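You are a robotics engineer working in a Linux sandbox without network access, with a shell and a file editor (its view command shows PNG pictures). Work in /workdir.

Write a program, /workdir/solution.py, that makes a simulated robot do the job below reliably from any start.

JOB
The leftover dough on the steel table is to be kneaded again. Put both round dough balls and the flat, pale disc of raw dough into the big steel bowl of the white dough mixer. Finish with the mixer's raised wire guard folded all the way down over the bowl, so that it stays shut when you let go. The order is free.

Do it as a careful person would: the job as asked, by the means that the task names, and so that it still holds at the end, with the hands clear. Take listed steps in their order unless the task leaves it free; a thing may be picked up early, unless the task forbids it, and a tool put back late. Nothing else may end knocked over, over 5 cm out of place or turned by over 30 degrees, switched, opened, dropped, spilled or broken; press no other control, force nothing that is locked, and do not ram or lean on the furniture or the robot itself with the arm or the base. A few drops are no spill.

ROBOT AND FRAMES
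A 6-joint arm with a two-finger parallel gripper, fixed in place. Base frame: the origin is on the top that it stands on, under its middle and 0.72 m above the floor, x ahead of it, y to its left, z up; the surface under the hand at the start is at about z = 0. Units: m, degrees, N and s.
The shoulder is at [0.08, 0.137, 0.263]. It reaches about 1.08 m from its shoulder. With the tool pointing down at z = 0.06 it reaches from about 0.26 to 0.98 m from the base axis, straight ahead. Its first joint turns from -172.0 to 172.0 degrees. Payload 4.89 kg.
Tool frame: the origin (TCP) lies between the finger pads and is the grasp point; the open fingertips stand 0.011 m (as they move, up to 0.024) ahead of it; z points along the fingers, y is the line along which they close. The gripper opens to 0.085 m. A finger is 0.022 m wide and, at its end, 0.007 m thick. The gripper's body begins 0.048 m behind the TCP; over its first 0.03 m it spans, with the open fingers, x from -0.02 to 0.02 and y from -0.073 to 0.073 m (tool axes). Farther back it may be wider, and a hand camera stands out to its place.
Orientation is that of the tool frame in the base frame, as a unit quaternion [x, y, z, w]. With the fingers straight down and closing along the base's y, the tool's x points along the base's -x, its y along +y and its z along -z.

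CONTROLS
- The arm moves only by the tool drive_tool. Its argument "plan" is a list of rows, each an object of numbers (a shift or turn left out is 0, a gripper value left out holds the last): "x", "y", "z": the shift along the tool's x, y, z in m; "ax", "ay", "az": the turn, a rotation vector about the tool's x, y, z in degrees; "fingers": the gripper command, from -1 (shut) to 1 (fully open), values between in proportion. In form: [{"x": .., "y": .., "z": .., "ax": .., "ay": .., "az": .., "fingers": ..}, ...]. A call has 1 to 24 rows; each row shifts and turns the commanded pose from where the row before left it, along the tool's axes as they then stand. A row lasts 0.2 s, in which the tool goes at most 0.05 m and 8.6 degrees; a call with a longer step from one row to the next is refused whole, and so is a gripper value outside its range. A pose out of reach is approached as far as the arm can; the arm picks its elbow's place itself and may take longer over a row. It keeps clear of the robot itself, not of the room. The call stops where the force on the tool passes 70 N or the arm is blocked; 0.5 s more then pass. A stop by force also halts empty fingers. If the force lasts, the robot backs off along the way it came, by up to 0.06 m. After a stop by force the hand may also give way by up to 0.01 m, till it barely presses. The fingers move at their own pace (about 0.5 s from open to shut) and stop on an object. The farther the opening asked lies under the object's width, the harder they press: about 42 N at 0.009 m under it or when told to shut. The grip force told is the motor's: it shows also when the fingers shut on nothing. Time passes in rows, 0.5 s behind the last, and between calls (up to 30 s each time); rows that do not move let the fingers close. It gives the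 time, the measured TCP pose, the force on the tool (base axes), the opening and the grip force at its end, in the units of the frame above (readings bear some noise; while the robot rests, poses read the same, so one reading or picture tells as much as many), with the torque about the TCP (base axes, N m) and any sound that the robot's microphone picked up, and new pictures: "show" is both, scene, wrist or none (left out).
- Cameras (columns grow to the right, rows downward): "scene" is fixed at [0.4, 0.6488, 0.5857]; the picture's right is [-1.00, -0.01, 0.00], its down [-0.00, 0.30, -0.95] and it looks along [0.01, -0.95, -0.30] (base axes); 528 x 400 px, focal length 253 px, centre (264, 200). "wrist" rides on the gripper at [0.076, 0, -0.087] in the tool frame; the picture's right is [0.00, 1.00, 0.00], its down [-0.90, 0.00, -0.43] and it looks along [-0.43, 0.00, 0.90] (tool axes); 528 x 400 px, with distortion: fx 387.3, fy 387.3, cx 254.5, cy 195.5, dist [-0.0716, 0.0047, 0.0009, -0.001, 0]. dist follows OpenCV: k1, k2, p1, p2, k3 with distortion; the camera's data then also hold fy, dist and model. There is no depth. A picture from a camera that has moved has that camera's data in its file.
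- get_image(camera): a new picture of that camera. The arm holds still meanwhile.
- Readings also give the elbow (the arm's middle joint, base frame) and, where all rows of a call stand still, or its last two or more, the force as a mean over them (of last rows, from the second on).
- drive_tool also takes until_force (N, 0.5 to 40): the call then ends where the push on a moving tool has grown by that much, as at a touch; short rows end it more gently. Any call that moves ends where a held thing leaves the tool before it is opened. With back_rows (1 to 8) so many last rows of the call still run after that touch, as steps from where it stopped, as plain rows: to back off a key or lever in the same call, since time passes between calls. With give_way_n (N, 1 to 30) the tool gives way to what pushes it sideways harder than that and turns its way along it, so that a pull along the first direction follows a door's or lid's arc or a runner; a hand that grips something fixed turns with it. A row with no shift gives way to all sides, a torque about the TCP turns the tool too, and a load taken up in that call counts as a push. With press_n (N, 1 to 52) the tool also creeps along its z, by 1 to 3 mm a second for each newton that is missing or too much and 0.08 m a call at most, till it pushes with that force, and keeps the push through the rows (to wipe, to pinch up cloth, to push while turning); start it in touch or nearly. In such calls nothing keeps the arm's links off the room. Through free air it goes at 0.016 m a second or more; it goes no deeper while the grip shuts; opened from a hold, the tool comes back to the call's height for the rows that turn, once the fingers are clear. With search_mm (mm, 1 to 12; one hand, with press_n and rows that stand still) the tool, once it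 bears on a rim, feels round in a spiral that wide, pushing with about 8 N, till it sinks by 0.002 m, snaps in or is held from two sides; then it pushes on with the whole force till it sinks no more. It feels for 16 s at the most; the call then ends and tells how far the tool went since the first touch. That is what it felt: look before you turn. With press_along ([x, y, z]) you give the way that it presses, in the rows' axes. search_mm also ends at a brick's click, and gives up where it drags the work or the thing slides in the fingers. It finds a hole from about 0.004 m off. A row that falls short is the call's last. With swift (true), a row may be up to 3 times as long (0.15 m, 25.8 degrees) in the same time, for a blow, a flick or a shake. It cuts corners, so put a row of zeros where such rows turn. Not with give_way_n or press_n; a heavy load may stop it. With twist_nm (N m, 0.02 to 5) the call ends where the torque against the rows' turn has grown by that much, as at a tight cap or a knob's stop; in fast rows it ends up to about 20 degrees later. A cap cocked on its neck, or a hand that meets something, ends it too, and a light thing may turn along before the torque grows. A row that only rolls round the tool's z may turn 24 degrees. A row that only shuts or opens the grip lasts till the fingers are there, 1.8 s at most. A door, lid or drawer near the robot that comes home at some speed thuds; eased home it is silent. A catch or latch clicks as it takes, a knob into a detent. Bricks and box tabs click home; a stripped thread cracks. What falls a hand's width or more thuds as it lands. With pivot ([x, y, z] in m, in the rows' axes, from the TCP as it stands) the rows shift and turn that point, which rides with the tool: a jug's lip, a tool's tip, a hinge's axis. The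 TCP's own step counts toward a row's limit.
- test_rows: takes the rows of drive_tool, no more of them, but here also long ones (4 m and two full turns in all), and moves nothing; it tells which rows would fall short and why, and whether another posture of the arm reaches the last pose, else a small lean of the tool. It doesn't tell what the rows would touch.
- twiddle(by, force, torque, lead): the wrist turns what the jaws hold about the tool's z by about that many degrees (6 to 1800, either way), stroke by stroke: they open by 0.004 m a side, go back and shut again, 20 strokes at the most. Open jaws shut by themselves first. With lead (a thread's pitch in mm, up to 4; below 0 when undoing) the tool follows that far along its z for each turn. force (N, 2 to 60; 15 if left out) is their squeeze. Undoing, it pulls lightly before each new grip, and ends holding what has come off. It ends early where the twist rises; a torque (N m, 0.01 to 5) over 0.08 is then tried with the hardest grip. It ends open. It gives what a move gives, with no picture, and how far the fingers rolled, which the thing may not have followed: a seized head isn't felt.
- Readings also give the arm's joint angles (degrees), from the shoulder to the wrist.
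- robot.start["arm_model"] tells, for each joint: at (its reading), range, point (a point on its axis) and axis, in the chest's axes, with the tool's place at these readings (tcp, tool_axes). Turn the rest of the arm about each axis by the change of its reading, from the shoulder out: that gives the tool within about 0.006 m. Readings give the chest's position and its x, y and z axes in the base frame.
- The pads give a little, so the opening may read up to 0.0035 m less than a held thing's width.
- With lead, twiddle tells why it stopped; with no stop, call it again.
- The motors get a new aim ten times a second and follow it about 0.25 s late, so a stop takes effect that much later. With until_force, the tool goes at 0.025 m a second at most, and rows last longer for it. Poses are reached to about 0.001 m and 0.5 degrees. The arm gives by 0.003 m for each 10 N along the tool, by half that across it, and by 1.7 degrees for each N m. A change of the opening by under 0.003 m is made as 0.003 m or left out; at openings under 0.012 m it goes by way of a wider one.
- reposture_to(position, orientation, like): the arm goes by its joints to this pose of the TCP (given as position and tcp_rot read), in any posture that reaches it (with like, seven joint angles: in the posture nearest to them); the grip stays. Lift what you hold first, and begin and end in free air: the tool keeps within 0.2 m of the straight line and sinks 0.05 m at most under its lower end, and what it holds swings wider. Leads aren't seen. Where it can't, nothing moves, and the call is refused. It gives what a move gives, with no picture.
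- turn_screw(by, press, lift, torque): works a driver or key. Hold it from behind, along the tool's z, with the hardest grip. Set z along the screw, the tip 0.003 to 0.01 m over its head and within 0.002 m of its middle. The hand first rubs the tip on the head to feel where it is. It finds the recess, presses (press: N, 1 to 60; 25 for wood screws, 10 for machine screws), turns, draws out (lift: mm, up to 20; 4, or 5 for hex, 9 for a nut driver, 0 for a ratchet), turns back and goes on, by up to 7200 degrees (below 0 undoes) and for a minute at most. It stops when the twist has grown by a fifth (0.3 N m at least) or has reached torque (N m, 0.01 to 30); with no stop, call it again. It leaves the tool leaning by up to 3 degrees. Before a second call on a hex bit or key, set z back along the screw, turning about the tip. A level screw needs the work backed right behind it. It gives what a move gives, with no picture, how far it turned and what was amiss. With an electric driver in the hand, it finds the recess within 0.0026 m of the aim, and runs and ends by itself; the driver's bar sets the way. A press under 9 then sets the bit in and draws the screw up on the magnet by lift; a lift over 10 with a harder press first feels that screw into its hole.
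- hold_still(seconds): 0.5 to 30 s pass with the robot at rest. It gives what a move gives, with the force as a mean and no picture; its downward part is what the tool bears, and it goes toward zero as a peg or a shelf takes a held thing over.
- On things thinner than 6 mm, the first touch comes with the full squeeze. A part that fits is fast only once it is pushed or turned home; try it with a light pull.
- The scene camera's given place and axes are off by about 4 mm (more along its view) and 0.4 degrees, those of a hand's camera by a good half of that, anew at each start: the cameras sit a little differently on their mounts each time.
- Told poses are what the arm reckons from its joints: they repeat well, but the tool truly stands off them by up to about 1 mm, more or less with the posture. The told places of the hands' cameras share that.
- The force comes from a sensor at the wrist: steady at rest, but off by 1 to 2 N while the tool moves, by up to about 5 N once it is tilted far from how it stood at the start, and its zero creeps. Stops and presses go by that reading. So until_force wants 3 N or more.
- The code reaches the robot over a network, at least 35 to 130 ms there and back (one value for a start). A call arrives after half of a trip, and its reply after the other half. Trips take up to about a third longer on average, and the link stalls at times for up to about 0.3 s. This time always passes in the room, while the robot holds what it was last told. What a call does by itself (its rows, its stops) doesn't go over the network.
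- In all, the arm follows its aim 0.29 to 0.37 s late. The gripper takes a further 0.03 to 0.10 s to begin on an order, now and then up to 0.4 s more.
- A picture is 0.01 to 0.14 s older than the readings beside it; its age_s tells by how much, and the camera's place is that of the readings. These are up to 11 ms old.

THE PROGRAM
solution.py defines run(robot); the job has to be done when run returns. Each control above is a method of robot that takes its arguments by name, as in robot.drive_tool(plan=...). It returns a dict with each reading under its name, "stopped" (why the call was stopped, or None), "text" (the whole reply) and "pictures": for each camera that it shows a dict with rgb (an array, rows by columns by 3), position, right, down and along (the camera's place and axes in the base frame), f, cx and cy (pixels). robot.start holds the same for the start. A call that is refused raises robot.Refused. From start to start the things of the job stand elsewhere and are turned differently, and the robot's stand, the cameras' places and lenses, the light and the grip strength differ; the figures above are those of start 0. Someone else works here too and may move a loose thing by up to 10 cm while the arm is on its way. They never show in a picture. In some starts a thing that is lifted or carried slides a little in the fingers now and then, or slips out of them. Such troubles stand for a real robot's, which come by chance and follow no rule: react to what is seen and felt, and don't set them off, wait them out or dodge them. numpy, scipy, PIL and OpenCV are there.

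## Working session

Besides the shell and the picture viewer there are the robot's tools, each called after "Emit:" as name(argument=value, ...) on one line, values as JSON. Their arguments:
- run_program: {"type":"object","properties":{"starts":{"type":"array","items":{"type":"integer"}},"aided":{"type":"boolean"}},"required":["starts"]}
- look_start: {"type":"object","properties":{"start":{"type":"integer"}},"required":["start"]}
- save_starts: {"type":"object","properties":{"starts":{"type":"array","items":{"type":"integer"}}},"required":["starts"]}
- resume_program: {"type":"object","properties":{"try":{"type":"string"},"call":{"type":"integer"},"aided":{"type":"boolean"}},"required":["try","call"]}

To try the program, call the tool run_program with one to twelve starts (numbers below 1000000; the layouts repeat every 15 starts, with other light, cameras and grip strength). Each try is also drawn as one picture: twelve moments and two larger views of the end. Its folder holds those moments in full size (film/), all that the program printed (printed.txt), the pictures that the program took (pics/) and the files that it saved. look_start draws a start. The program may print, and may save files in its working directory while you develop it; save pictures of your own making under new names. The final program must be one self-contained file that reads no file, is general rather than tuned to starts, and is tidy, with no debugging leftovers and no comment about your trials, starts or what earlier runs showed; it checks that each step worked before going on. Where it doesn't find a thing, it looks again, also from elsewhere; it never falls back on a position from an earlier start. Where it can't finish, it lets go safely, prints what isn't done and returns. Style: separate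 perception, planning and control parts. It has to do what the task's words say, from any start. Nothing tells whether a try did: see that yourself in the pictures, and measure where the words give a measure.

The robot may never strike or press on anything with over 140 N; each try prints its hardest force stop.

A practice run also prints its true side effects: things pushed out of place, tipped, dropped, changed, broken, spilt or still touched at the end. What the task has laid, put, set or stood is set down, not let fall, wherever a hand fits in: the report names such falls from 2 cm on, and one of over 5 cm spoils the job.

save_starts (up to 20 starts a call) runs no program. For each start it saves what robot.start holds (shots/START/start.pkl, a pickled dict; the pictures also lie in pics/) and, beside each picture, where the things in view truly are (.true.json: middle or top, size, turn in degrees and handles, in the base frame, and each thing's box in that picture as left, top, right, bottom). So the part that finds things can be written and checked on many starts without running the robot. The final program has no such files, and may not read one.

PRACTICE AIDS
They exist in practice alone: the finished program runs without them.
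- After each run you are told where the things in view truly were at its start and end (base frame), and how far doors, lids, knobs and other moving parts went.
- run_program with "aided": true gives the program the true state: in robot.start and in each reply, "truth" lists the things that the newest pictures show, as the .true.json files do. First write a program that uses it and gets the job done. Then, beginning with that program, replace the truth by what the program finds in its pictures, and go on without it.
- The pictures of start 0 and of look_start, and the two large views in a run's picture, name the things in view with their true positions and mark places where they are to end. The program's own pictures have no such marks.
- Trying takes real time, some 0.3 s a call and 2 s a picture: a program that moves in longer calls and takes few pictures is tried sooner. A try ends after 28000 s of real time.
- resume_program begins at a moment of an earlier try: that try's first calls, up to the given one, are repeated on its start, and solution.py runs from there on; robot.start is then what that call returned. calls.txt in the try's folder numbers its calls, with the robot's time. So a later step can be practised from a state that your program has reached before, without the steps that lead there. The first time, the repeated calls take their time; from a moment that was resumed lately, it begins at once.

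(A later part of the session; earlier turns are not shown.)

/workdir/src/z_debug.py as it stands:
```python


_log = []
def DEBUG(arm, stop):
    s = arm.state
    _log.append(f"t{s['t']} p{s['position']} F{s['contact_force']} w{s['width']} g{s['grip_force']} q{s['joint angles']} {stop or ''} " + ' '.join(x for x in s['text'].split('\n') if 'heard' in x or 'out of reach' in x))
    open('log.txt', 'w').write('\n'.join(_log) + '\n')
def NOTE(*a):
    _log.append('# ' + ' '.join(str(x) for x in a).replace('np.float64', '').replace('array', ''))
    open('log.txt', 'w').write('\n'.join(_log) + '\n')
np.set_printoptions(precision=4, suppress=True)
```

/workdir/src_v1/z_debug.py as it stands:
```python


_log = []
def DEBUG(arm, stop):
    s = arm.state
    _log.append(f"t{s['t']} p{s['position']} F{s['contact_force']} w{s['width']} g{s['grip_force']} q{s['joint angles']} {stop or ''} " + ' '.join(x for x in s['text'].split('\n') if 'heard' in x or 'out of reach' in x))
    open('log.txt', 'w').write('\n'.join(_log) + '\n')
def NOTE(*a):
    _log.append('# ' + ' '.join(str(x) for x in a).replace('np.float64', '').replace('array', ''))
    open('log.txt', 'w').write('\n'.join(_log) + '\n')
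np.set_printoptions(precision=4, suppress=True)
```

```bash
cd /workdir && cat build.sh && wc -l src/*.py && cat src/e_ctrl.py
```

```text
#!/bin/bash
cd /workdir
if [ "$1" = final ]; then cat src/[a-e]_*.py | grep -v -E '^\s*(DEBUG|NOTE)\(' > solution.py
else cat src/[a-e]_*.py src/z_debug.py $1 > solution.py; fi
python3 -c "import solution" && wc -l solution.py
   53 src/a_head.py
  156 src/b_mixer.py
  136 src/c_dough.py
  195 src/d_plan.py
  396 src/e_ctrl.py
   11 src/z_debug.py
  947 total
# ======================================================================== control

PIECES = 3               # two balls and a disc
LOOSE_GRIP = 0.8         # with less grip force than this, there is no dough between the fingers
FIRM_GRIP = 2.0


class Trouble(Exception):
    """A step did not work."""


class Slip(Trouble):
    """What was held has slid in the fingers, or out of them."""


class Arm:
    """Moves the tool through poses in the base frame and checks that it arrives."""

    def __init__(self, robot):
        self.robot = robot
        self.state = robot.start

    @property
    def pose(self):
        return Pose(np.array(self.state["position"], float), Rotation.from_quat(self.state["tcp_rot"]).as_matrix())

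    def rows(self, poses, step, swing):
        rows, here = [], self.pose
        for pose in poses:
            shift = pose.position - here.position
            spin = Rotation.from_matrix(here.rotation.T @ pose.rotation).as_rotvec()
            count = int(max(np.linalg.norm(shift) / step, np.degrees(np.linalg.norm(spin)) / swing)) + 1
            for index in range(count):
                rotation = here.rotation @ Rotation.from_rotvec(spin * index / count).as_matrix()
                values = np.r_[rotation.T @ shift, np.degrees(spin)] / count
                rows.append(dict(zip(("x", "y", "z", "ax", "ay", "az"), values.tolist())))
                if pose.opening is not None:
                    rows[-1]["fingers"] = float(np.clip(2 * pose.opening / FULL_OPENING - 1, -1, 1))
            here = pose
        return rows

    def can_reach(self, poses):
        try:
            return "fall short" not in self.robot.test_rows(plan=self.rows(poses, 1.0, 180))["text"]
        except self.robot.Refused:
            return False

    def move(self, poses, step=0.045, touch=None):
        """Go through the poses. With touch (a force), stop at a touch and tell whether there was one."""
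        rows = self.rows(poses, step, 8.4)
        options = {} if touch is None else {"until_force": touch}
        for first in range(0, len(rows), 24):
            try:
                self.state = self.robot.drive_tool(plan=rows[first:first + 24], **options)
            except self.robot.Refused as refusal:
                raise Trouble(f"a move was refused: {refusal}") from refusal
            stop = self.state["stopped"]
            DEBUG(self, stop)
            if stop and "left the tool" in stop:
                raise Slip("the piece slipped out of the fingers")
            if stop and touch is not None and "as was asked" in stop:
                return True
            if stop:
                raise Trouble(f"a move was stopped: {stop}")
            if "out of reach" in self.state["text"]:
                break
        if np.linalg.norm(self.pose.position - poses[-1].position) > 0.012:
            raise Trouble("a move fell short")
        return False

    def travel(self, goal):
        """Go to a pose through free air."""
        route = next((route for route in routes_to(self.pose, goal) if self.can_reach(route)), None)
        if route is None:
            raise Trouble("a pose is out of reach")
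        self.move(route)

    def set_opening(self, opening):
        self.move([self.pose.opened(opening)])

    def look(self, camera="wrist"):
        return View(self.robot.get_image(camera=camera)["pictures"][camera])


def locate_mixer(arm):
    """Find the mixer roughly from afar, then place it exactly from two near views."""
    def far_views():
        yield View(arm.robot.start["pictures"]["scene"])
        for direction in (-60, -20, 20, 60):
            lookout = Pose(0.48 * heading(direction) + 0.75 * UP, hand_down(direction + 180, 15))
            try:
                arm.travel(arm.pose.raised(max(0.72 - arm.pose.position[2], 0)))
                arm.travel(lookout)
            except Trouble:
                continue
            yield arm.look("scene")
            yield arm.look()

    for far_view in far_views():
        mixer, score = search_mixer(far_view)
        if score < 0.36:
            continue
        views = []
        for place, lean in (([0, 0.46, 0.50], 30), ([0, 0.26, 0.66], 20)):
            arm.travel(in_front(mixer, place, lean).opened(FULL_OPENING))
            views.append(arm.look())
            mixer, score = measure_mixer(views, mixer)
            NOTE("mixer", mixer, score)
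            if score < 0.22:
                break
        else:
            return mixer
    raise Trouble("the mixer was not found")


class DoughMover:
    """Takes pieces of dough from the table and sets them down in the bowl."""

    LOOKOUTS = (([0, 0.43, 0.48], -20, 0), ([0.06, 0.40, 0.52], -5, 0), ([0.06, 0.43, 0.54], -32, 0),
                ([0, 0.42, 0.55], -5, 70), ([0, 0.42, 0.55], -5, -70))

    def __init__(self, arm, mixer):
        self.arm = arm
        self.mixer = mixer
        self.moved = 0
        self.in_bowl = np.zeros((0, 3))     # the points of the bowl's floor that dough covers
        self.failed_places = []
        self.failed_grasps = []
        self.origin = None                  # the pose at which the held piece was taken

    @property
    def covered(self):
        return len(self.in_bowl) * CELL ** 2

    def clear_table(self):
        """Bring piece after piece into the bowl; one counts as moved only when it is seen there."""
        for _ in range(5 * PIECES):
            sighting = self.search()
            if sighting is None:
                return
            piece, view = sighting
            before, self.origin = self.covered, None
            try:
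                self.bring_to_bowl(self.pick(piece, view), 0.028 if piece.large else 0.014)
            except Trouble as trouble:
                print(f"Dough: {trouble}")
                self.failed_places.append(piece.centre)
                self.withdraw()
            self.look_into_bowl()
            NOTE("bowl", before * 1e4, self.covered * 1e4)
            if self.covered - before > 9e-4:
                self.moved += 1
            if self.moved == PIECES:
                return

    def spot(self, near, reach):
        """Take a picture; gives the pieces on the table about a point, and the view."""
        view = self.arm.look()
        pieces = find_dough(view, self.mixer, near, reach, BALL_AREA if self.covered > BALL_AREA else DISC_AREA)
        NOTE("spot", [(p.centre.round(3), round(p.radius, 3), round(p.area * 1e4)) for p in pieces])
        return pieces, view

    def search(self):
        """Look over the table, from further places if need be; gives the next piece and the view.
        The disc comes first and near pieces before far ones, but one that keeps failing waits."""
        middle = self.mixer.to_base([0, 0.38, 0])

        def rank(piece):
            failures = sum(np.linalg.norm(piece.centre - place) < 0.03 for place in self.failed_places)
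            return failures // 3, not piece.large, np.linalg.norm(piece.centre - middle)

        for place, lean, yaw in self.LOOKOUTS:
            lookout = in_front(self.mixer, place, lean, yaw).opened(FULL_OPENING)
            if self.arm.can_reach([lookout]):
                self.arm.move([lookout])
                pieces, view = self.spot(middle, 0.4)
                if pieces:
                    return min(pieces, key=rank), view
        return None

    def find_again(self, near):
        """Look for a piece where it was last seen; gives it and the view."""
        pieces, view = self.spot(near, 0.14)
        if not pieces:
            raise Trouble("the piece is no longer where it was")
        return min(pieces, key=lambda piece: np.linalg.norm(piece.centre - near)), view

    def choose_grasp(self, piece, view, yaw):
        """The best grasp that the arm can reach and that has not failed already."""
        for grasp in plan_grasps(piece, view, self.mixer, yaw)[:40]:
            failed = any(np.linalg.norm(grasp.middle - other.middle) < 0.015 and abs(grasp.yaw - other.yaw) < 25
                         for other in self.failed_grasps)
            if not failed and self.arm.can_reach([grasp.pose().back_to(CARRY_HEIGHT), grasp.pose()]):
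                return grasp
        raise Trouble("the piece is out of reach")

    def approach(self, piece, view):
        """Come down over a piece in stages, looking again at each, till it lies right under the hand."""
        arm = self.arm
        grasp = self.choose_grasp(piece, view, self.mixer.facing)
        for _ in range(4):
            arm.move([grasp.pose().back_to(CARRY_HEIGHT + 0.03)])
            grasp = self.choose_grasp(*self.find_again(grasp.middle), grasp.yaw)
            arm.move([grasp.pose().back_to(CARRY_HEIGHT), grasp.pose().back_to(0.11)], step=0.03)
            piece, _ = self.find_again(grasp.middle)
            closer = Grasp.across(piece, grasp.yaw, grasp.lean)
            if np.linalg.norm(closer.middle - grasp.middle) < 0.015:
                return closer, piece
            arm.move([grasp.pose().back_to(CARRY_HEIGHT)])
            grasp = self.choose_grasp(*self.find_again(piece.centre), grasp.yaw)
        raise Trouble("the piece does not stay in place")

    def lower(self, goal, grasp, piece):
        """Lower the open fingers gently about a piece, and see that it is still there."""
        self.arm.move([goal.back(0.06).opened(FULL_OPENING)], step=0.02)
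        if self.arm.move([goal], step=0.005, touch=10) and self.arm.pose.position[2] > goal.position[2] + 0.005:
            self.failed_grasps.append(grasp)
            raise Trouble("a finger met something beside the piece")
        core = piece.points[np.linalg.norm(piece.points - piece.centre, axis=1) < 0.012]
        if not shows_dough(self.arm.look(), core):
            raise Trouble("the piece has moved")

    def pick(self, piece, view):
        """Grip a piece and lift it a little; gives the grasp."""
        arm = self.arm
        grasp, piece = self.approach(piece, view)
        NOTE(grasp)
        for side in (1, -1):
            if grasp.width > WIDEST_PINCH:
                stroke = grasp.notch(side)
                self.lower(stroke[0], grasp, piece)
                arm.move(stroke[1:])
                arm.set_opening(0.058)
                arm.move([arm.pose.back(0.025)], step=0.01)
                arm.move([grasp.pose().back_to(0.11).opened(FULL_OPENING)], step=0.03)
                piece, _ = self.find_again(grasp.middle)
                grasp = Grasp.across(piece, grasp.yaw, grasp.lean)
                NOTE(grasp)
        self.lower(grasp.pose(), grasp, piece)
        try:
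            arm.move(grasp.squeeze())
        except Slip:        # dough that gives way can feel like a slip
            arm.move([grasp.closed])
        self.origin = grasp.closed.back(0.002)
        self.carry([grasp.closed.back(0.01), grasp.closed.back(0.03), grasp.closed.back(0.06)], step=0.026)
        self.check_grip()
        return grasp

    def grips_with(self, force):
        return self.arm.state["grip_force"] > force

    def tighten(self):
        self.arm.set_opening(max(self.arm.state["width"] - 0.004, LEAST_OPENING))
        if not self.grips_with(LOOSE_GRIP):
            raise Slip("the piece slipped out of the fingers")

    def check_grip(self):
        """See that the piece sits firmly between the fingers, gripping it tighter if need be."""
        if not self.grips_with(FIRM_GRIP):
            self.tighten()
            if not self.grips_with(0.7 * FIRM_GRIP):
                raise Trouble("the piece sits loosely in the fingers")

    def carry(self, poses, step):
        """Move with a piece; where it slides on the way, grip it tighter and go on."""
        for _ in range(3):
            route = [self.arm.pose] + poses
            try:
                self.arm.move(poses, step)
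                return
            except Slip:
                poses = rest_of(route, self.arm.pose.position)
                self.tighten()
        raise Trouble("the piece keeps sliding in the fingers")

    def bring_to_bowl(self, grasp, half_length):
        """Carry the held piece to a free place on the bowl's floor."""
        for yaw, placing in plan_placings(grasp, half_length, self.in_bowl, self.mixer)[:25]:
            route = carry_route(grasp, yaw, placing, self.mixer)
            if self.arm.can_reach(route + [placing.back_to(CARRY_HEIGHT), placing]):
                NOTE("place", yaw, self.mixer.to_local(placing.position), placing.rotation[:, 2])
                self.carry(route, step=0.035)
                self.check_grip()
                self.set_down(placing)
                return
        raise Trouble("no place in the bowl is in reach")

    def set_down(self, placing):
        """From the carrying height, lower the held piece till it bears, and leave it there."""
        arm = self.arm
        self.carry([placing.back_to(CARRY_HEIGHT), placing.back(0.03)], step=0.035)
        with suppress(Slip):
            arm.move([placing], step=0.005, touch=8)
        arm.set_opening(FULL_OPENING)
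        arm.move([arm.pose.back(0.035)], step=0.009)
        arm.move([placing.back_to(CARRY_HEIGHT)], step=0.035)

    def withdraw(self):
        """After trouble: put a piece that is still held back where it lay, and raise the open hand."""
        arm = self.arm
        if self.origin is not None and self.grips_with(LOOSE_GRIP):
            with suppress(Trouble):
                self.carry([arm.pose.back_to(CARRY_HEIGHT)], step=0.035)
                self.set_down(self.origin)
        arm.set_opening(FULL_OPENING)
        if arm.pose.position[2] < CARRY_HEIGHT:
            arm.move([arm.pose.back_to(CARRY_HEIGHT)], step=0.025)

    def look_into_bowl(self):
        self.arm.move([in_front(self.mixer, [0, 0.16, 0.33], 4)])
        self.in_bowl = dough_in_bowl(self.arm.look(), self.mixer)


def lower_guard(arm, mixer, angle):
    """Take the guard's band loosely between the fingers and lead it down along its arc."""
    start = cage_pose(mixer, angle)
    arm.move([start.back(0.045).opened(CAGE_OPENING)], step=0.025)
    if arm.move([start], step=0.005, touch=6) and np.linalg.norm(arm.pose.position - start.position) > 0.008:
        arm.move([start.back(0.08)], step=0.02)
        raise Trouble("a finger met the guard before its band was between the fingers")
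    steps = np.r_[np.arange(angle, angle - 6, -2), np.arange(angle - 6, 17, -4), np.arange(16, 5, -2)]
    arm.move([cage_pose(mixer, step) for step in steps[(steps < angle) & (steps >= 6)]] or [start])
    arm.move([cage_pose(mixer, step) for step in (4, 2, 1, 0)], step=0.003, touch=6)
    arm.move([Pose(arm.pose.position + 0.028 * heading(mixer.facing), arm.pose.rotation)], step=0.002)


def press_guard_home(arm, mixer):
    """Press on the band from above with the side of the shut fingers; tells whether it is right down."""
    home = Pose(mixer.to_base(HINGE + BAND), cage_pose(mixer, 0).rotation).back(0.010).raised(0.0195)
    arm.move([arm.pose.back(0.01), home.back(0.03).raised(0.02).opened(0.0), home.raised(0.02)], step=0.01)
    for force in (6, 20, 35):
        arm.move([home.raised(-0.008)], step=0.003, touch=force)
        excess = arm.pose.position[2] - home.position[2]
        NOTE("press", excess)
        if excess < 0.003:
            break
    arm.move([arm.pose.raised(0.015), home.back(0.03).raised(0.03)], step=0.01)
    return excess < 0.003


def sight_guard(arm, mixer, raised):
    """Bring the hand before the guard's band; gives the mixer, placed anew from there, and the guard's angle."""
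    views = []
    for place, lean in (([0, 0.38, 0.52], 40), ([0, 0.26, 0.66], 20)):
        arm.move([in_front(mixer, place, lean).opened(FULL_OPENING)])
        views.append(arm.look())
    angle = GUARD_RAISED if raised else np.clip(measure_guard(views, mixer)[0], 0, GUARD_RAISED)
    if angle < 110:
        arm.move([Pose(mixer.to_base([0, 0.38, 0.52]), cage_pose(mixer, angle).rotation)])
    arm.move([cage_pose(mixer, angle).back(0.11)])
    closer, score = measure_mixer([views[-1], arm.look()], mixer, angle)
    NOTE("mixer", closer, score, angle)
    return (closer if score > 0.17 and np.hypot(closer.x - mixer.x, closer.y - mixer.y) < 0.015 else mixer), angle


def shut_guard(arm, mixer):
    """Fold the guard down, press it home and see that it stays so; tells whether it is shut."""
    for attempt in range(3):
        try:
            mixer, angle = sight_guard(arm, mixer, raised=attempt == 0)
            if angle > 6:
                lower_guard(arm, mixer, angle)
            pressed = press_guard_home(arm, mixer)
        except Trouble as trouble:
            print(f"Guard: {trouble}")
            arm.move([arm.pose.back(0.05)], step=0.01)
            pressed = False
        height = max(arm.pose.position[2], 0.34)
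        arm.move([Pose(mixer.to_base([0, 0.34, height]), hand_down(mixer.facing + 90, 45, toward=mixer.facing)),
                  in_front(mixer, [0, 0.38, 0.36], 45).opened(FULL_OPENING)])
        angle, score = measure_guard([arm.look()], mixer)
        NOTE("guard", angle, score)
        if pressed and angle < 4 and score > 0.2:
            return True
    return False


def run(robot):
    arm = Arm(robot)
    mover, shut = None, False
    try:
        mixer = locate_mixer(arm)
        mover = DoughMover(arm, mixer)
        mover.clear_table()
        shut = shut_guard(arm, mixer)
    except Trouble as trouble:
        print(f"Stopped: {trouble}")
    missing = PIECES - (mover.moved if mover else 0)
    if missing:
        print(f"Not done: {missing} of the {PIECES} pieces of dough did not get into the bowl.")
    if not shut:
        print("Not done: the guard is not shut.")
    if shut and not missing:
        print("Done: the dough is in the bowl and the guard is shut.")
```

```bash
cd /workdir && ls runs | tail -20 && cat runs/028_start207/log.txt | head -150; cat runs/028_start207/printed.txt
```

```text
024_start105
024_start106
024_start107
024_start108
024_start110
025_start108
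026_start201
026_start202
026_start203
026_start204
027_start203
027_start205
027_start206
027_start207
028_start203
028_start207
028_start208
028_start209
028_start210
028_start211
t4.3 p[0.2295, -0.3185, 0.4997] F[-0.5, -0.5, 1.6] w0.0853 g0.0 q[-80.5, -36.4, 0.0, 118.3, 111.5, 94.6, 7.8]  
# mixer Mixer(x=(0.23422503462076044), y=(-0.7596522428902058), facing=(89.06130728189947)) 0.4039631621339737
t6.8 p[0.2371, -0.4997, 0.6604] F[-1.0, 0.1, 1.2] w0.0853 g0.0 q[-84.0, -2.1, 0.0, 66.9, 84.7, 92.3, 6.7]  
# mixer Mixer(x=(0.23436627129459178), y=(-0.7579455481872506), facing=(89.60735003288539)) 0.4049364490963814
t10.2 p[0.2375, -0.3284, 0.4791] F[0.2, 1.0, -1.5] w0.0853 g0.1 q[-84.1, -7.5, 0.0, 89.3, 62.0, 87.9, 6.1]  
# spot [(([ 0.32 , -0.404,  0.025]), (0.027), 26), (([ 0.164, -0.372,  0.012]), (0.048), 77), (([ 0.354, -0.244,  0.025]), (0.027), 24)]
t12.1 p[0.1634, -0.3714, 0.3004] F[0.3, 0.2, 0.4] w0.0853 g0.0 q[-94.7, -14.4, 0.0, 124.0, 109.1, 90.1, -4.4]  
# spot [(([ 0.165, -0.371,  0.012]), (0.048), 77)]
t14.7 p[0.164, -0.3725, 0.1099] F[-0.4, 0.3, 0.4] w0.0853 g0.1 q[-94.6, 7.5, 0.0, 140.6, 148.3, 90.2, -4.3]  
# spot [(([ 0.167, -0.369,  0.012]), (0.048), 77)]
# Grasp(middle=([ 0.1655, -0.3693,  0.0015]), width=(0.09804566963648934), yaw=(89.60735003288539), lean=0)
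t15.9 p[0.1843, -0.3693, 0.0774] F[-0.6, 0.2, 0.6] w0.0853 g0.1 q[-87.6, 14.9, 0.0, 140.2, 155.1, 96.0, 2.8]  
t19.2 p[0.1785, -0.3691, 0.0184] F[-0.3, 0.8, 1.4] w0.0853 g0.1 q[-88.5, 26.7, 0.0, 141.1, 167.4, 96.0, 1.8]  
t21.3 p[0.1605, -0.3694, 0.0267] F[1.1, 0.1, 1.6] w0.0456 g1.9 q[-91.4, 24.7, 0.0, 142.3, 167.3, 95.8, -1.2]  
t22.4 p[0.1595, -0.3691, 0.0255] F[-0.3, 0.6, -0.3] w0.058 g0.8 q[-91.6, 25.0, 0.0, 142.4, 167.6, 95.8, -1.4]  
t23.6 p[0.1625, -0.369, 0.0509] F[-0.4, 0.1, -0.3] w0.0576 g0.1 q[-91.1, 19.6, 0.0, 142.0, 161.9, 95.8, -1.0]  
t24.7 p[0.1657, -0.3701, 0.1099] F[-0.2, -0.2, -0.9] w0.0853 g0.0 q[-94.3, 7.3, 0.0, 140.7, 147.7, 90.1, -3.7]  
# spot [(([ 0.151, -0.37 ,  0.012]), (0.039), 73)]
# Grasp(middle=([ 0.1465, -0.3698,  0.0015]), width=(0.07802558033222287), yaw=(89.60735003288539), lean=0)
t26.1 p[0.1465, -0.3697, 0.0724] F[0.3, 0.0, 0.0] w0.0853 g0.1 q[-97.4, 13.9, 0.0, 143.2, 157.3, 90.1, -6.8]  
t29.1 p[0.1467, -0.3697, 0.0134] F[-0.2, 0.3, 1.7] w0.0853 g0.3 q[-97.5, 26.8, 0.0, 143.9, 170.7, 90.0, -7.4]  
t33.9 p[0.1461, -0.3701, 0.0245] F[-0.5, 0.2, -0.4] w0.022 g4.1 q[-97.5, 24.4, 0.0, 143.8, 168.2, 90.0, -7.0]  
t35.4 p[0.1463, -0.3693, 0.0862] F[-0.4, 0.2, -1.0] w0.0216 g1.8 q[-97.5, 11.1, 0.0, 142.7, 153.8, 90.0, -7.5]  
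t36.5 p[0.146, -0.3693, 0.0868] F[0.0, 0.3, -1.1] w0.0188 g4.5 q[-97.5, 11.0, 0.0, 142.7, 153.6, 90.0, -7.5]  
t40.1 p[0.2413, -0.5216, 0.2688] F[0.0, 0.2, -1.3] w0.0184 g2.7 q[-84.8, 11.1, 0.0, 104.5, 115.7, 90.1, -54.3]  
# DROP at [0.005  0.2373 0.27  ]
t41.3 p[0.2412, -0.5216, 0.2691] F[-0.4, 0.7, 0.0] w0.0853 g0.0 q[-84.9, 11.0, 0.0, 104.6, 115.9, 90.1, -54.3]  
t42.2 p[0.2412, -0.5216, 0.2691] F[-0.3, 0.3, 0.2] w0.0853 g0.1 q[-84.9, 11.0, 0.0, 104.6, 115.9, 90.1, -54.3]  
t43.1 p[0.2411, -0.5213, 0.2702] F[0.0, 0.9, 0.6] w0.0853 g0.0 q[-84.9, 10.9, 0.0, 104.5, 115.7, 90.1, -54.3]  
t45.3 p[0.2351, -0.598, 0.3297] F[-0.2, 0.9, 0.4] w0.0853 g0.0 q[-86.0, 16.0, 0.0, 89.8, 109.3, 90.3, 4.4]  
# bowl 0.0 0.0
t47.5 p[0.2374, -0.3273, 0.4793] F[0.4, 1.1, -2.2] w0.0853 g0.1 q[-84.1, -7.9, 0.0, 89.6, 62.4, 88.0, 6.0]  
# spot [(([ 0.251, -0.522,  0.025]), (0.028), 57), (([ 0.32 , -0.404,  0.025]), (0.027), 26), (([ 0.354, -0.243,  0.025]), (0.027), 25)]
t49.7 p[0.2508, -0.3896, 0.2993] F[-0.7, 0.1, 2.6] w0.0853 g0.1 q[-79.2, -15.0, 0.0, 134.1, 142.1, 94.6, 10.2]  
# spot [(([ 0.252, -0.518,  0.025]), (0.029), 64)]
t52.2 p[0.2655, -0.4742, 0.1099] F[-0.9, 0.2, 2.4] w0.0853 g0.0 q[-76.2, 23.6, 0.0, 132.3, 177.3, 101.3, 27.1]  
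# spot [(([ 0.256, -0.516,  0.025]), (0.033), 77)]
# Grasp(middle=([ 0.2559, -0.5161,  0.006 ]), width=(0.10855256008896769), yaw=(74.60735003288539), lean=24)
t53.6 p[0.288, -0.4925, 0.0754] F[-1.2, -0.2, 2.1] w0.0853 g0.1 q[-71.3, 31.4, 0.0, 125.2, 173.5, 108.3, 32.6]  
t56.9 p[0.2759, -0.5143, 0.0215] F[-0.5, 0.6, 1.7] w0.0853 g0.3 q[-73.5, 40.5, 0.0, 122.8, 180.9, 107.6, 30.3]  
t59.0 p[0.2581, -0.5069, 0.0281] F[0.0, 0.1, 0.8] w0.0456 g0.6 q[-75.5, 38.7, 0.0, 125.4, 182.1, 106.7, 28.7]  
t60.1 p[0.2581, -0.5069, 0.0281] F[-0.1, 0.0, 0.6] w0.0588 g0.0 q[-75.5, 38.7, 0.0, 125.4, 182.1, 106.7, 28.7]  
t61.3 p[0.2628, -0.4979, 0.0507] F[-0.8, 0.3, 1.5] w0.0584 g0.0 q[-74.6, 34.8, 0.0, 126.6, 179.2, 106.9, 29.5]  
t62.8 p[0.2685, -0.471, 0.11] F[-1.0, 0.0, 1.5] w0.0853 g0.1 q[-75.5, 23.5, 0.0, 132.3, 176.8, 101.9, 27.5]  
# spot [(([ 0.234, -0.513,  0.025]), (0.034), 71)]
# Grasp(middle=([ 0.233 , -0.5124,  0.006 ]), width=(0.09801192320178152), yaw=(74.60735003288539), lean=24)
t64.1 p[0.2227, -0.4781, 0.0752] F[-1.1, -0.4, 2.3] w0.0853 g0.1 q[-85.6, 29.0, 0.0, 137.6, 191.3, 91.9, 18.2]  
t67.2 p[0.222, -0.5028, 0.0218] F[-0.8, 0.5, 4.0] w0.0853 g0.6 q[-85.8, 39.9, 0.0, 132.9, 197.4, 92.3, 17.9]  
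t69.3 p[0.2411, -0.5044, 0.0282] F[-2.5, 0.8, 4.9] w0.046 g0.7 q[-83.1, 38.9, 0.0, 131.5, 194.7, 93.6, 20.4]  
t70.4 p[0.241, -0.5045, 0.0275] F[-1.5, 0.2, 2.8] w0.058 g0.5 q[-83.1, 39.1, 0.0, 131.5, 194.9, 93.6, 20.4]  
t71.7 p[0.2417, -0.4945, 0.0497] F[-0.6, -0.3, 1.8] w0.058 g0.0 q[-82.8, 34.7, 0.0, 133.4, 192.4, 93.7, 20.7]  
t72.9 p[0.2449, -0.4672, 0.1106] F[-1.1, 0.3, 1.8] w0.0853 g0.1 q[-78.9, 22.3, 0.0, 135.1, 179.4, 100.1, 24.4]  
# spot [(([ 0.237, -0.517,  0.025]), (0.034), 76)]
# Grasp(middle=([ 0.2358, -0.5164,  0.006 ]), width=(0.09955402499341812), yaw=(74.60735003288539), lean=24)
t74.3 p[0.2433, -0.4889, 0.0706] F[-0.8, 0.2, 2.5] w0.0853 g0.1 q[-79.4, 30.5, 0.0, 132.0, 184.2, 100.4, 23.8]  
t77.3 p[0.2373, -0.5121, 0.0186] F[-0.8, 1.1, 5.8] w0.0856 g1.6 q[-80.9, 40.4, 0.0, 128.4, 190.9, 99.6, 22.8]  
t81.1 p[0.2385, -0.5067, 0.0271] F[-0.6, 0.5, 4.6] w0.022 g2.5 q[-80.5, 38.8, 0.0, 129.4, 190.4, 99.8, 23.1]  
t82.6 p[0.2446, -0.4829, 0.0825] F[-1.0, -0.4, 0.3] w0.0212 g0.8 q[-79.0, 28.2, 0.0, 132.6, 182.1, 100.7, 24.4]  
t88.2 p[0.2445, -0.4831, 0.0823] F[-0.8, -0.2, 0.6] w0.0176 g0.0 q[-79.0, 28.2, 0.0, 132.6, 182.1, 100.7, 24.4]  
t89.5 p[0.2445, -0.4831, 0.082] F[-1.0, 0.0, 0.9] w0.0853 g0.0 q[-79.1, 28.2, 0.0, 132.6, 182.1, 100.6, 24.4]  
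t92.0 p[0.2669, -0.4029, 0.2697] F[-1.4, -0.3, 0.4] w0.0853 g0.0 q[-73.2, -6.6, 0.0, 132.3, 146.2, 102.6, 30.0]  
t93.6 p[0.2361, -0.5984, 0.3297] F[-0.4, 1.1, -0.6] w0.0853 g0.1 q[-85.8, 16.1, 0.0, 89.6, 109.2, 90.5, 4.6]  
# bowl 0.0 48.38999999999999
t95.8 p[0.2372, -0.3269, 0.4783] F[0.5, 0.7, -1.7] w0.0853 g0.0 q[-84.1, -8.2, 0.0, 90.0, 62.8, 88.0, 5.9]  
# spot [(([ 0.183, -0.458,  0.025]), (0.031), 78), (([ 0.319, -0.404,  0.025]), (0.028), 26), (([ 0.354, -0.243,  0.025]), (0.027), 24)]
t98.4 p[0.1866, -0.4639, 0.2989] F[-0.1, 0.4, -0.1] w0.0853 g0.0 q[-91.1, 0.0, 0.0, 111.9, 111.3, 89.8, 59.6]  
# spot [(([ 0.188, -0.455,  0.025]), (0.03), 71)]
t100.9 p[0.19, -0.4607, 0.1098] F[-0.8, 1.3, 0.2] w0.0853 g0.2 q[-90.6, 17.6, 0.0, 126.4, 144.1, 89.9, 74.7]  
# spot [(([ 0.192, -0.456,  0.025]), (0.03), 74)]
# Grasp(middle=([ 0.1937, -0.4606,  0.0015]), width=(0.04330093566123175), yaw=(14.607350032885392), lean=0)
t102.1 p[0.1936, -0.4616, 0.0727] F[0.0, 1.1, 0.5] w0.0853 g0.1 q[-90.1, 22.9, 0.0, 127.3, 150.3, 89.9, 75.1]  
t105.2 p[0.193, -0.46, 0.0128] F[0.1, 0.6, -0.2] w0.0853 g0.1 q[-90.0, 32.1, 0.0, 127.6, 159.3, 90.3, 75.8]  
t114.2 p[0.1939, -0.4612, 0.0266] F[0.1, 0.1, 2.0] w0.0228 g4.1 q[-90.0, 30.0, 0.0, 127.9, 158.1, 90.0, 75.1]  
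t115.7 p[0.193, -0.4603, 0.0849] F[-0.2, -0.2, -2.0] w0.022 g1.8 q[-90.1, 21.1, 0.0, 126.9, 147.7, 90.0, 75.5]  
t116.7 p[0.193, -0.4604, 0.0846] F[-0.4, 0.0, -1.9] w0.0188 g3.7 q[-90.1, 21.1, 0.0, 126.9, 147.8, 90.0, 75.5]  
t119.3 p[0.2413, -0.5353, 0.2702] F[-0.7, 0.7, -1.4] w0.0188 g2.1 q[-85.0, 12.8, 0.0, 102.1, 114.7, 90.0, 80.1]  
# DROP at [0.005  0.2225 0.27  ]
t120.6 p[0.2411, -0.5353, 0.2703] F[-0.7, 0.6, -0.1] w0.0853 g0.1 q[-85.0, 12.7, 0.0, 102.2, 114.9, 90.0, 80.1]  
t121.5 p[0.2411, -0.5353, 0.2703] F[-0.8, 0.9, -0.2] w0.0853 g0.0 q[-85.0, 12.7, 0.0, 102.2, 114.9, 90.0, 80.1]  
t123.9 p[0.2358, -0.5988, 0.33] F[-0.7, 0.7, 0.4] w0.0853 g0.0 q[-85.9, 15.9, 0.0, 90.0, 109.8, 90.3, 4.6]  
# bowl 48.38999999999999 0.0
t126.1 p[0.2375, -0.327, 0.4795] F[0.6, 1.0, -2.2] w0.0853 g0.0 q[-84.0, -7.8, 0.0, 89.5, 62.2, 88.0, 6.4]  
# spot [(([ 0.227, -0.539,  0.025]), (0.03), 76), (([ 0.319, -0.404,  0.025]), (0.028), 26), (([ 0.354, -0.243,  0.025]), (0.027), 25)]
t128.5 p[0.2295, -0.4072, 0.2999] F[-0.9, -0.3, 2.0] w0.0853 g0.1 q[-83.6, -14.5, 0.0, 133.9, 143.0, 92.5, 6.2]  
# spot [(([ 0.229, -0.539,  0.025]), (0.033), 88)]
t131.0 p[0.2318, -0.4923, 0.1095] F[-0.8, -0.2, 2.1] w0.0853 g0.0 q[-84.6, 23.4, 0.0, 134.5, 181.8, 92.3, 5.3]  
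# spot []
t131.9 p[0.2318, -0.4922, 0.1099] F[-0.9, -0.3, 2.0] w0.0853 g0.1 q[-84.6, 23.4, 0.0, 134.5, 181.9, 92.3, 5.3]  
t134.2 p[0.2319, -0.4209, 0.2696] F[-0.9, -0.3, 1.2] w0.0853 g0.0 q[-83.4, -9.1, 0.0, 135.6, 150.5, 92.7, 6.4]  
t135.9 p[0.2358, -0.5985, 0.3293] F[-0.3, 1.2, -0.3] w0.0853 g0.1 q[-85.9, 16.0, 0.0, 89.9, 109.6, 90.4, 4.4]  
# bowl 0.0 0.0
t138.1 p[0.2376, -0.3275, 0.4803] F[0.7, 0.8, -1.6] w0.0853 g0.0 q[-84.0, -7.8, 0.0, 89.3, 62.1, 87.9, 6.0]  
# spot [(([ 0.227, -0.537,  0.025]), (0.03), 76), (([ 0.319, -0.403,  0.025]), (0.028), 26), (([ 0.353, -0.242,  0.025]), (0.027), 24)]
t140.2 p[0.2283, -0.4048, 0.2991] F[-1.1, -0.6, 1.7] w0.0853 g0.0 q[-83.7, -14.8, 0.0, 134.1, 142.7, 92.6, 6.4]  
# spot [(([ 0.229, -0.539,  0.025]), (0.033), 88)]
t142.8 p[0.2314, -0.4938, 0.1095] F[-0.7, -0.1, 1.8] w0.0853 g0.1 q[-84.7, 23.5, 0.0, 134.3, 181.8, 92.1, 5.0]  
# spot []
t143.7 p[0.2314, -0.4937, 0.1098] F[-1.1, -0.3, 2.2] w0.0853 g0.0 q[-84.7, 23.5, 0.0, 134.3, 181.9, 92.0, 5.0]  
t146.0 p[0.2315, -0.422, 0.2697] F[-0.8, -0.8, 1.5] w0.0853 g0.0 q[-83.6, -9.0, 0.0, 135.5, 150.6, 92.5, 6.1]  
t147.7 p[0.2361, -0.5981, 0.3294] F[-0.5, 0.9, -0.3] w0.0853 g0.0 q[-85.8, 16.0, 0.0, 89.9, 109.6, 90.5, 4.4]  
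# bowl 0.0 0.0
t149.9 p[0.2386, -0.3274, 0.4795] F[-0.1, 0.9, -1.6] w0.0853 g0.2 q[-83.9, -7.9, 0.0, 89.5, 62.4, 87.9, 6.3]  
# spot [(([ 0.227, -0.539,  0.025]), (0.03), 76), (([ 0.32 , -0.404,  0.025]), (0.028), 26), (([ 0.354, -0.243,  0.025]), (0.027), 24)]
t151.8 p[0.3187, -0.4023, 0.2995] F[-0.3, 0.1, -0.9] w0.0853 g0.0 q[-73.4, -0.2, 0.0, 112.0, 111.1, 90.2, 17.1]  
# spot [(([ 0.322, -0.403,  0.025]), (0.028), 26)]
t154.2 p[0.322, -0.4044, 0.1098] F[-0.6, 0.4, 0.2] w0.0853 g0.1 q[-73.3, 17.9, 0.0, 125.9, 143.8, 89.9, 16.8]  
# spot [(([ 0.323, -0.404,  0.025]), (0.029), 31)]
# Grasp(middle=([ 0.3221, -0.4039,  0.004 ]), width=(0.05306980722125433), yaw=(89.60735003288539), lean=0)
t155.3 p[0.3223, -0.4039, 0.0752] F[-0.7, 0.1, 0.2] w0.0853 g0.0 q[-73.2, 22.6, 0.0, 127.0, 149.9, 89.9, 17.3]  
t158.4 p[0.3225, -0.4041, 0.0144] F[-0.3, 0.5, 0.6] w0.0853 g0.1 q[-73.2, 32.0, 0.0, 127.6, 159.6, 89.8, 16.8]  
t162.3 p[0.3223, -0.4042, 0.0295] F[-0.1, 0.5, 1.0] w0.0236 g10.2 q[-73.0, 29.6, 0.0, 127.4, 157.0, 90.4, 17.4]  
t163.8 p[0.3216, -0.4034, 0.0882] F[-0.8, 0.1, -1.5] w0.0228 g6.0 q[-73.3, 20.7, 0.0, 126.7, 147.4, 89.8, 17.0]  
# place 149.6073500328854 [0.01   0.08   0.0663] [ 0.  0. -1.]
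t167.4 p[0.2412, -0.5088, 0.2699] F[0.3, 0.8, -1.4] w0.0224 g3.7 q[-84.8, 9.6, 0.0, 106.1, 115.4, 89.9, -54.1]  
t170.1 p[0.2448, -0.6779, 0.0968] F[-0.7, 0.6, -0.9] w0.0224 g3.7 q[-85.7, 41.5, 0.0, 86.8, 128.4, 90.1, -55.4]  
t172.2 p[0.2449, -0.6779, 0.0671] F[-0.1, 0.6, 1.4] w0.0224 g4.3 q[-85.7, 44.0, 0.0, 87.5, 131.7, 90.1, -55.4]  
t173.4 p[0.245, -0.6778, 0.0657] F[-0.1, 0.3, -0.2] w0.0848 g0.0 q[-85.7, 44.3, 0.0, 87.1, 131.1, 90.1, -55.5]  
t174.9 p[0.2452, -0.6778, 0.1008] F[-0.6, 0.5, -0.8] w0.0848 g0.1 q[-85.7, 41.2, 0.0, 86.4, 127.4, 90.1, -55.5]  
t176.6 p[0.2453, -0.6776, 0.2707] F[-0.3, 0.8, -0.7] w0.0848 g0.1 q[-85.7, 30.4, 0.0, 77.1, 107.6, 90.1, -55.4]  
t178.8 p[0.236, -0.5983, 0.3294] F[-0.4, 0.5, -0.6] w0.0848 g0.0 q[-85.9, 15.8, 0.0, 90.2, 110.0, 90.4, 4.6]  
# bowl 0.0 27.229999999999997
t181.1 p[0.2371, -0.3278, 0.4802] F[0.0, 1.0, -1.4] w0.0848 g0.1 q[-84.2, -7.6, 0.0, 89.2, 61.9, 87.9, 5.8]  
# spot [(([ 0.228, -0.538,  0.025]), (0.03), 76), (([ 0.355, -0.243,  0.025]), (0.027), 25)]
t183.3 p[0.3543, -0.2415, 0.3011] F[-0.2, 0.5, -0.1] w0.0848 g0.0 q[-60.0, -15.3, 0.0, 124.5, 108.7, 90.0, 30.2]  
# spot [(([ 0.356, -0.242,  0.025]), (0.028), 26)]
t185.8 p[0.357, -0.2421, 0.1094] F[-0.9, 0.8, 0.4] w0.0848 g0.1 q[-59.7, 7.1, 0.0, 141.2, 148.4, 90.0, 30.6]  
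# spot [(([ 0.357, -0.242,  0.025]), (0.03), 31)]
# Grasp(middle=([ 0.3563, -0.2419,  0.004 ]), width=(0.05581204945597982), yaw=(89.60735003288539), lean=0)
t186.9 p[0.3561, -0.2424, 0.0757] F[-0.5, 0.1, 0.2] w0.0848 g0.1 q[-59.8, 13.6, 0.0, 142.6, 156.3, 89.9, 30.4]  
t190.2 p[0.356, -0.2422, 0.0157] F[-0.2, 0.9, 0.2] w0.0848 g0.1 q[-59.8, 26.4, 0.0, 143.4, 169.9, 90.0, 31.0]  
t199.4 p[0.3567, -0.2419, 0.0284] F[-0.6, 0.5, 1.2] w0.0236 g9.5 q[-59.7, 23.6, 0.0, 143.4, 167.1, 89.9, 30.5]  
t200.8 p[0.3564, -0.2417, 0.0883] F[-0.7, 0.1, -1.3] w0.0224 g5.2 q[-59.5, 11.1, 0.0, 141.9, 152.8, 90.3, 30.8]  
t204.8 p[0.2054, -0.5122, 0.2685] F[0.0, 0.1, 0.1] w0.022 g3.1 q[-88.8, 4.9, 0.0, 115.1, 129.8, 89.8, 16.5]  
# DROP at [-0.03    0.2466  0.27  ]
t206.3 p[0.2056, -0.5121, 0.2687] F[-0.1, 0.2, 1.0] w0.0853 g0.0 q[-88.8, 4.9, 0.0, 115.2, 129.9, 89.8, 16.6]  
t207.2 p[0.2056, -0.5121, 0.2687] F[0.0, 0.2, 0.7] w0.0853 g0.0 q[-88.8, 4.9, 0.0, 115.2, 129.9, 89.8, 16.6]  
t208.1 p[0.2055, -0.5119, 0.2695] F[-0.8, 0.1, 0.8] w0.0853 g0.2 q[-88.8, 4.8, 0.0, 115.1, 129.8, 89.8, 16.6]  
t209.3 p[0.2363, -0.5978, 0.3306] F[-0.6, -0.2, 0.2] w0.0853 g0.1 q[-85.8, 15.8, 0.0, 89.9, 109.5, 90.5, 4.5]  
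# bowl 27.229999999999997 26.97
t211.5 p[0.2375, -0.3271, 0.4781] F[0.2, 0.9, -2.2] w0.0853 g0.1 q[-84.0, -7.9, 0.0, 89.7, 62.5, 88.0, 6.1]  
# spot [(([ 0.228, -0.539,  0.025]), (0.03), 76), (([ 0.164, -0.39 ,  0.025]), (0.028), 32)]
t213.7 p[0.165, -0.3897, 0.2999] F[0.3, 0.8, 0.0] w0.0853 g0.1 q[-94.4, -11.5, 0.0, 122.0, 110.0, 89.9, 41.0]  
# spot [(([ 0.168, -0.388,  0.025]), (0.028), 33)]
t216.2 p[0.1683, -0.389, 0.1096] F[-0.4, -0.1, 0.8] w0.0853 g0.1 q[-94.0, 9.4, 0.0, 138.1, 147.8, 89.8, 41.5]  
# spot [(([ 0.168, -0.387,  0.025]), (0.029), 36)]
# Grasp(middle=([ 0.169 , -0.3878,  0.004 ]), width=(0.055854424901935595), yaw=(44.60735003288539), lean=0)
t217.4 p[0.1694, -0.389, 0.0753] F[-0.3, 0.5, -0.1] w0.0853 g0.1 q[-93.5, 15.7, 0.0, 139.0, 154.5, 90.3, 42.0]  
t220.7 p[0.168, -0.3878, 0.016] F[-0.2, 0.0, -0.2] w0.0853 g0.0 q[-94.0, 27.3, 0.0, 140.4, 168.0, 89.8, 41.0]  
t225.5 p[0.1691, -0.3879, 0.0285] F[-0.7, 0.0, 1.3] w0.0232 g7.7 q[-93.5, 24.8, 0.0, 140.0, 164.7, 90.3, 42.1]  
t227.0 p[0.1691, -0.3874, 0.0878] F[0.3, -0.5, -1.1] w0.0224 g4.4 q[-93.9, 13.2, 0.0, 139.1, 152.2, 89.7, 41.7]  
DROP at [0.005 0.237 0.27 ]
Dough: test drop
Dough: the piece slipped out of the fingers
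DROP at [0.005 0.223 0.27 ]
Dough: test drop
Dough: the piece is no longer where it was
Dough: the piece is no longer where it was
DROP at [-0.03   0.247  0.27 ]
Dough: test drop
Done: the dough is in the bowl and the guard is shut.
```

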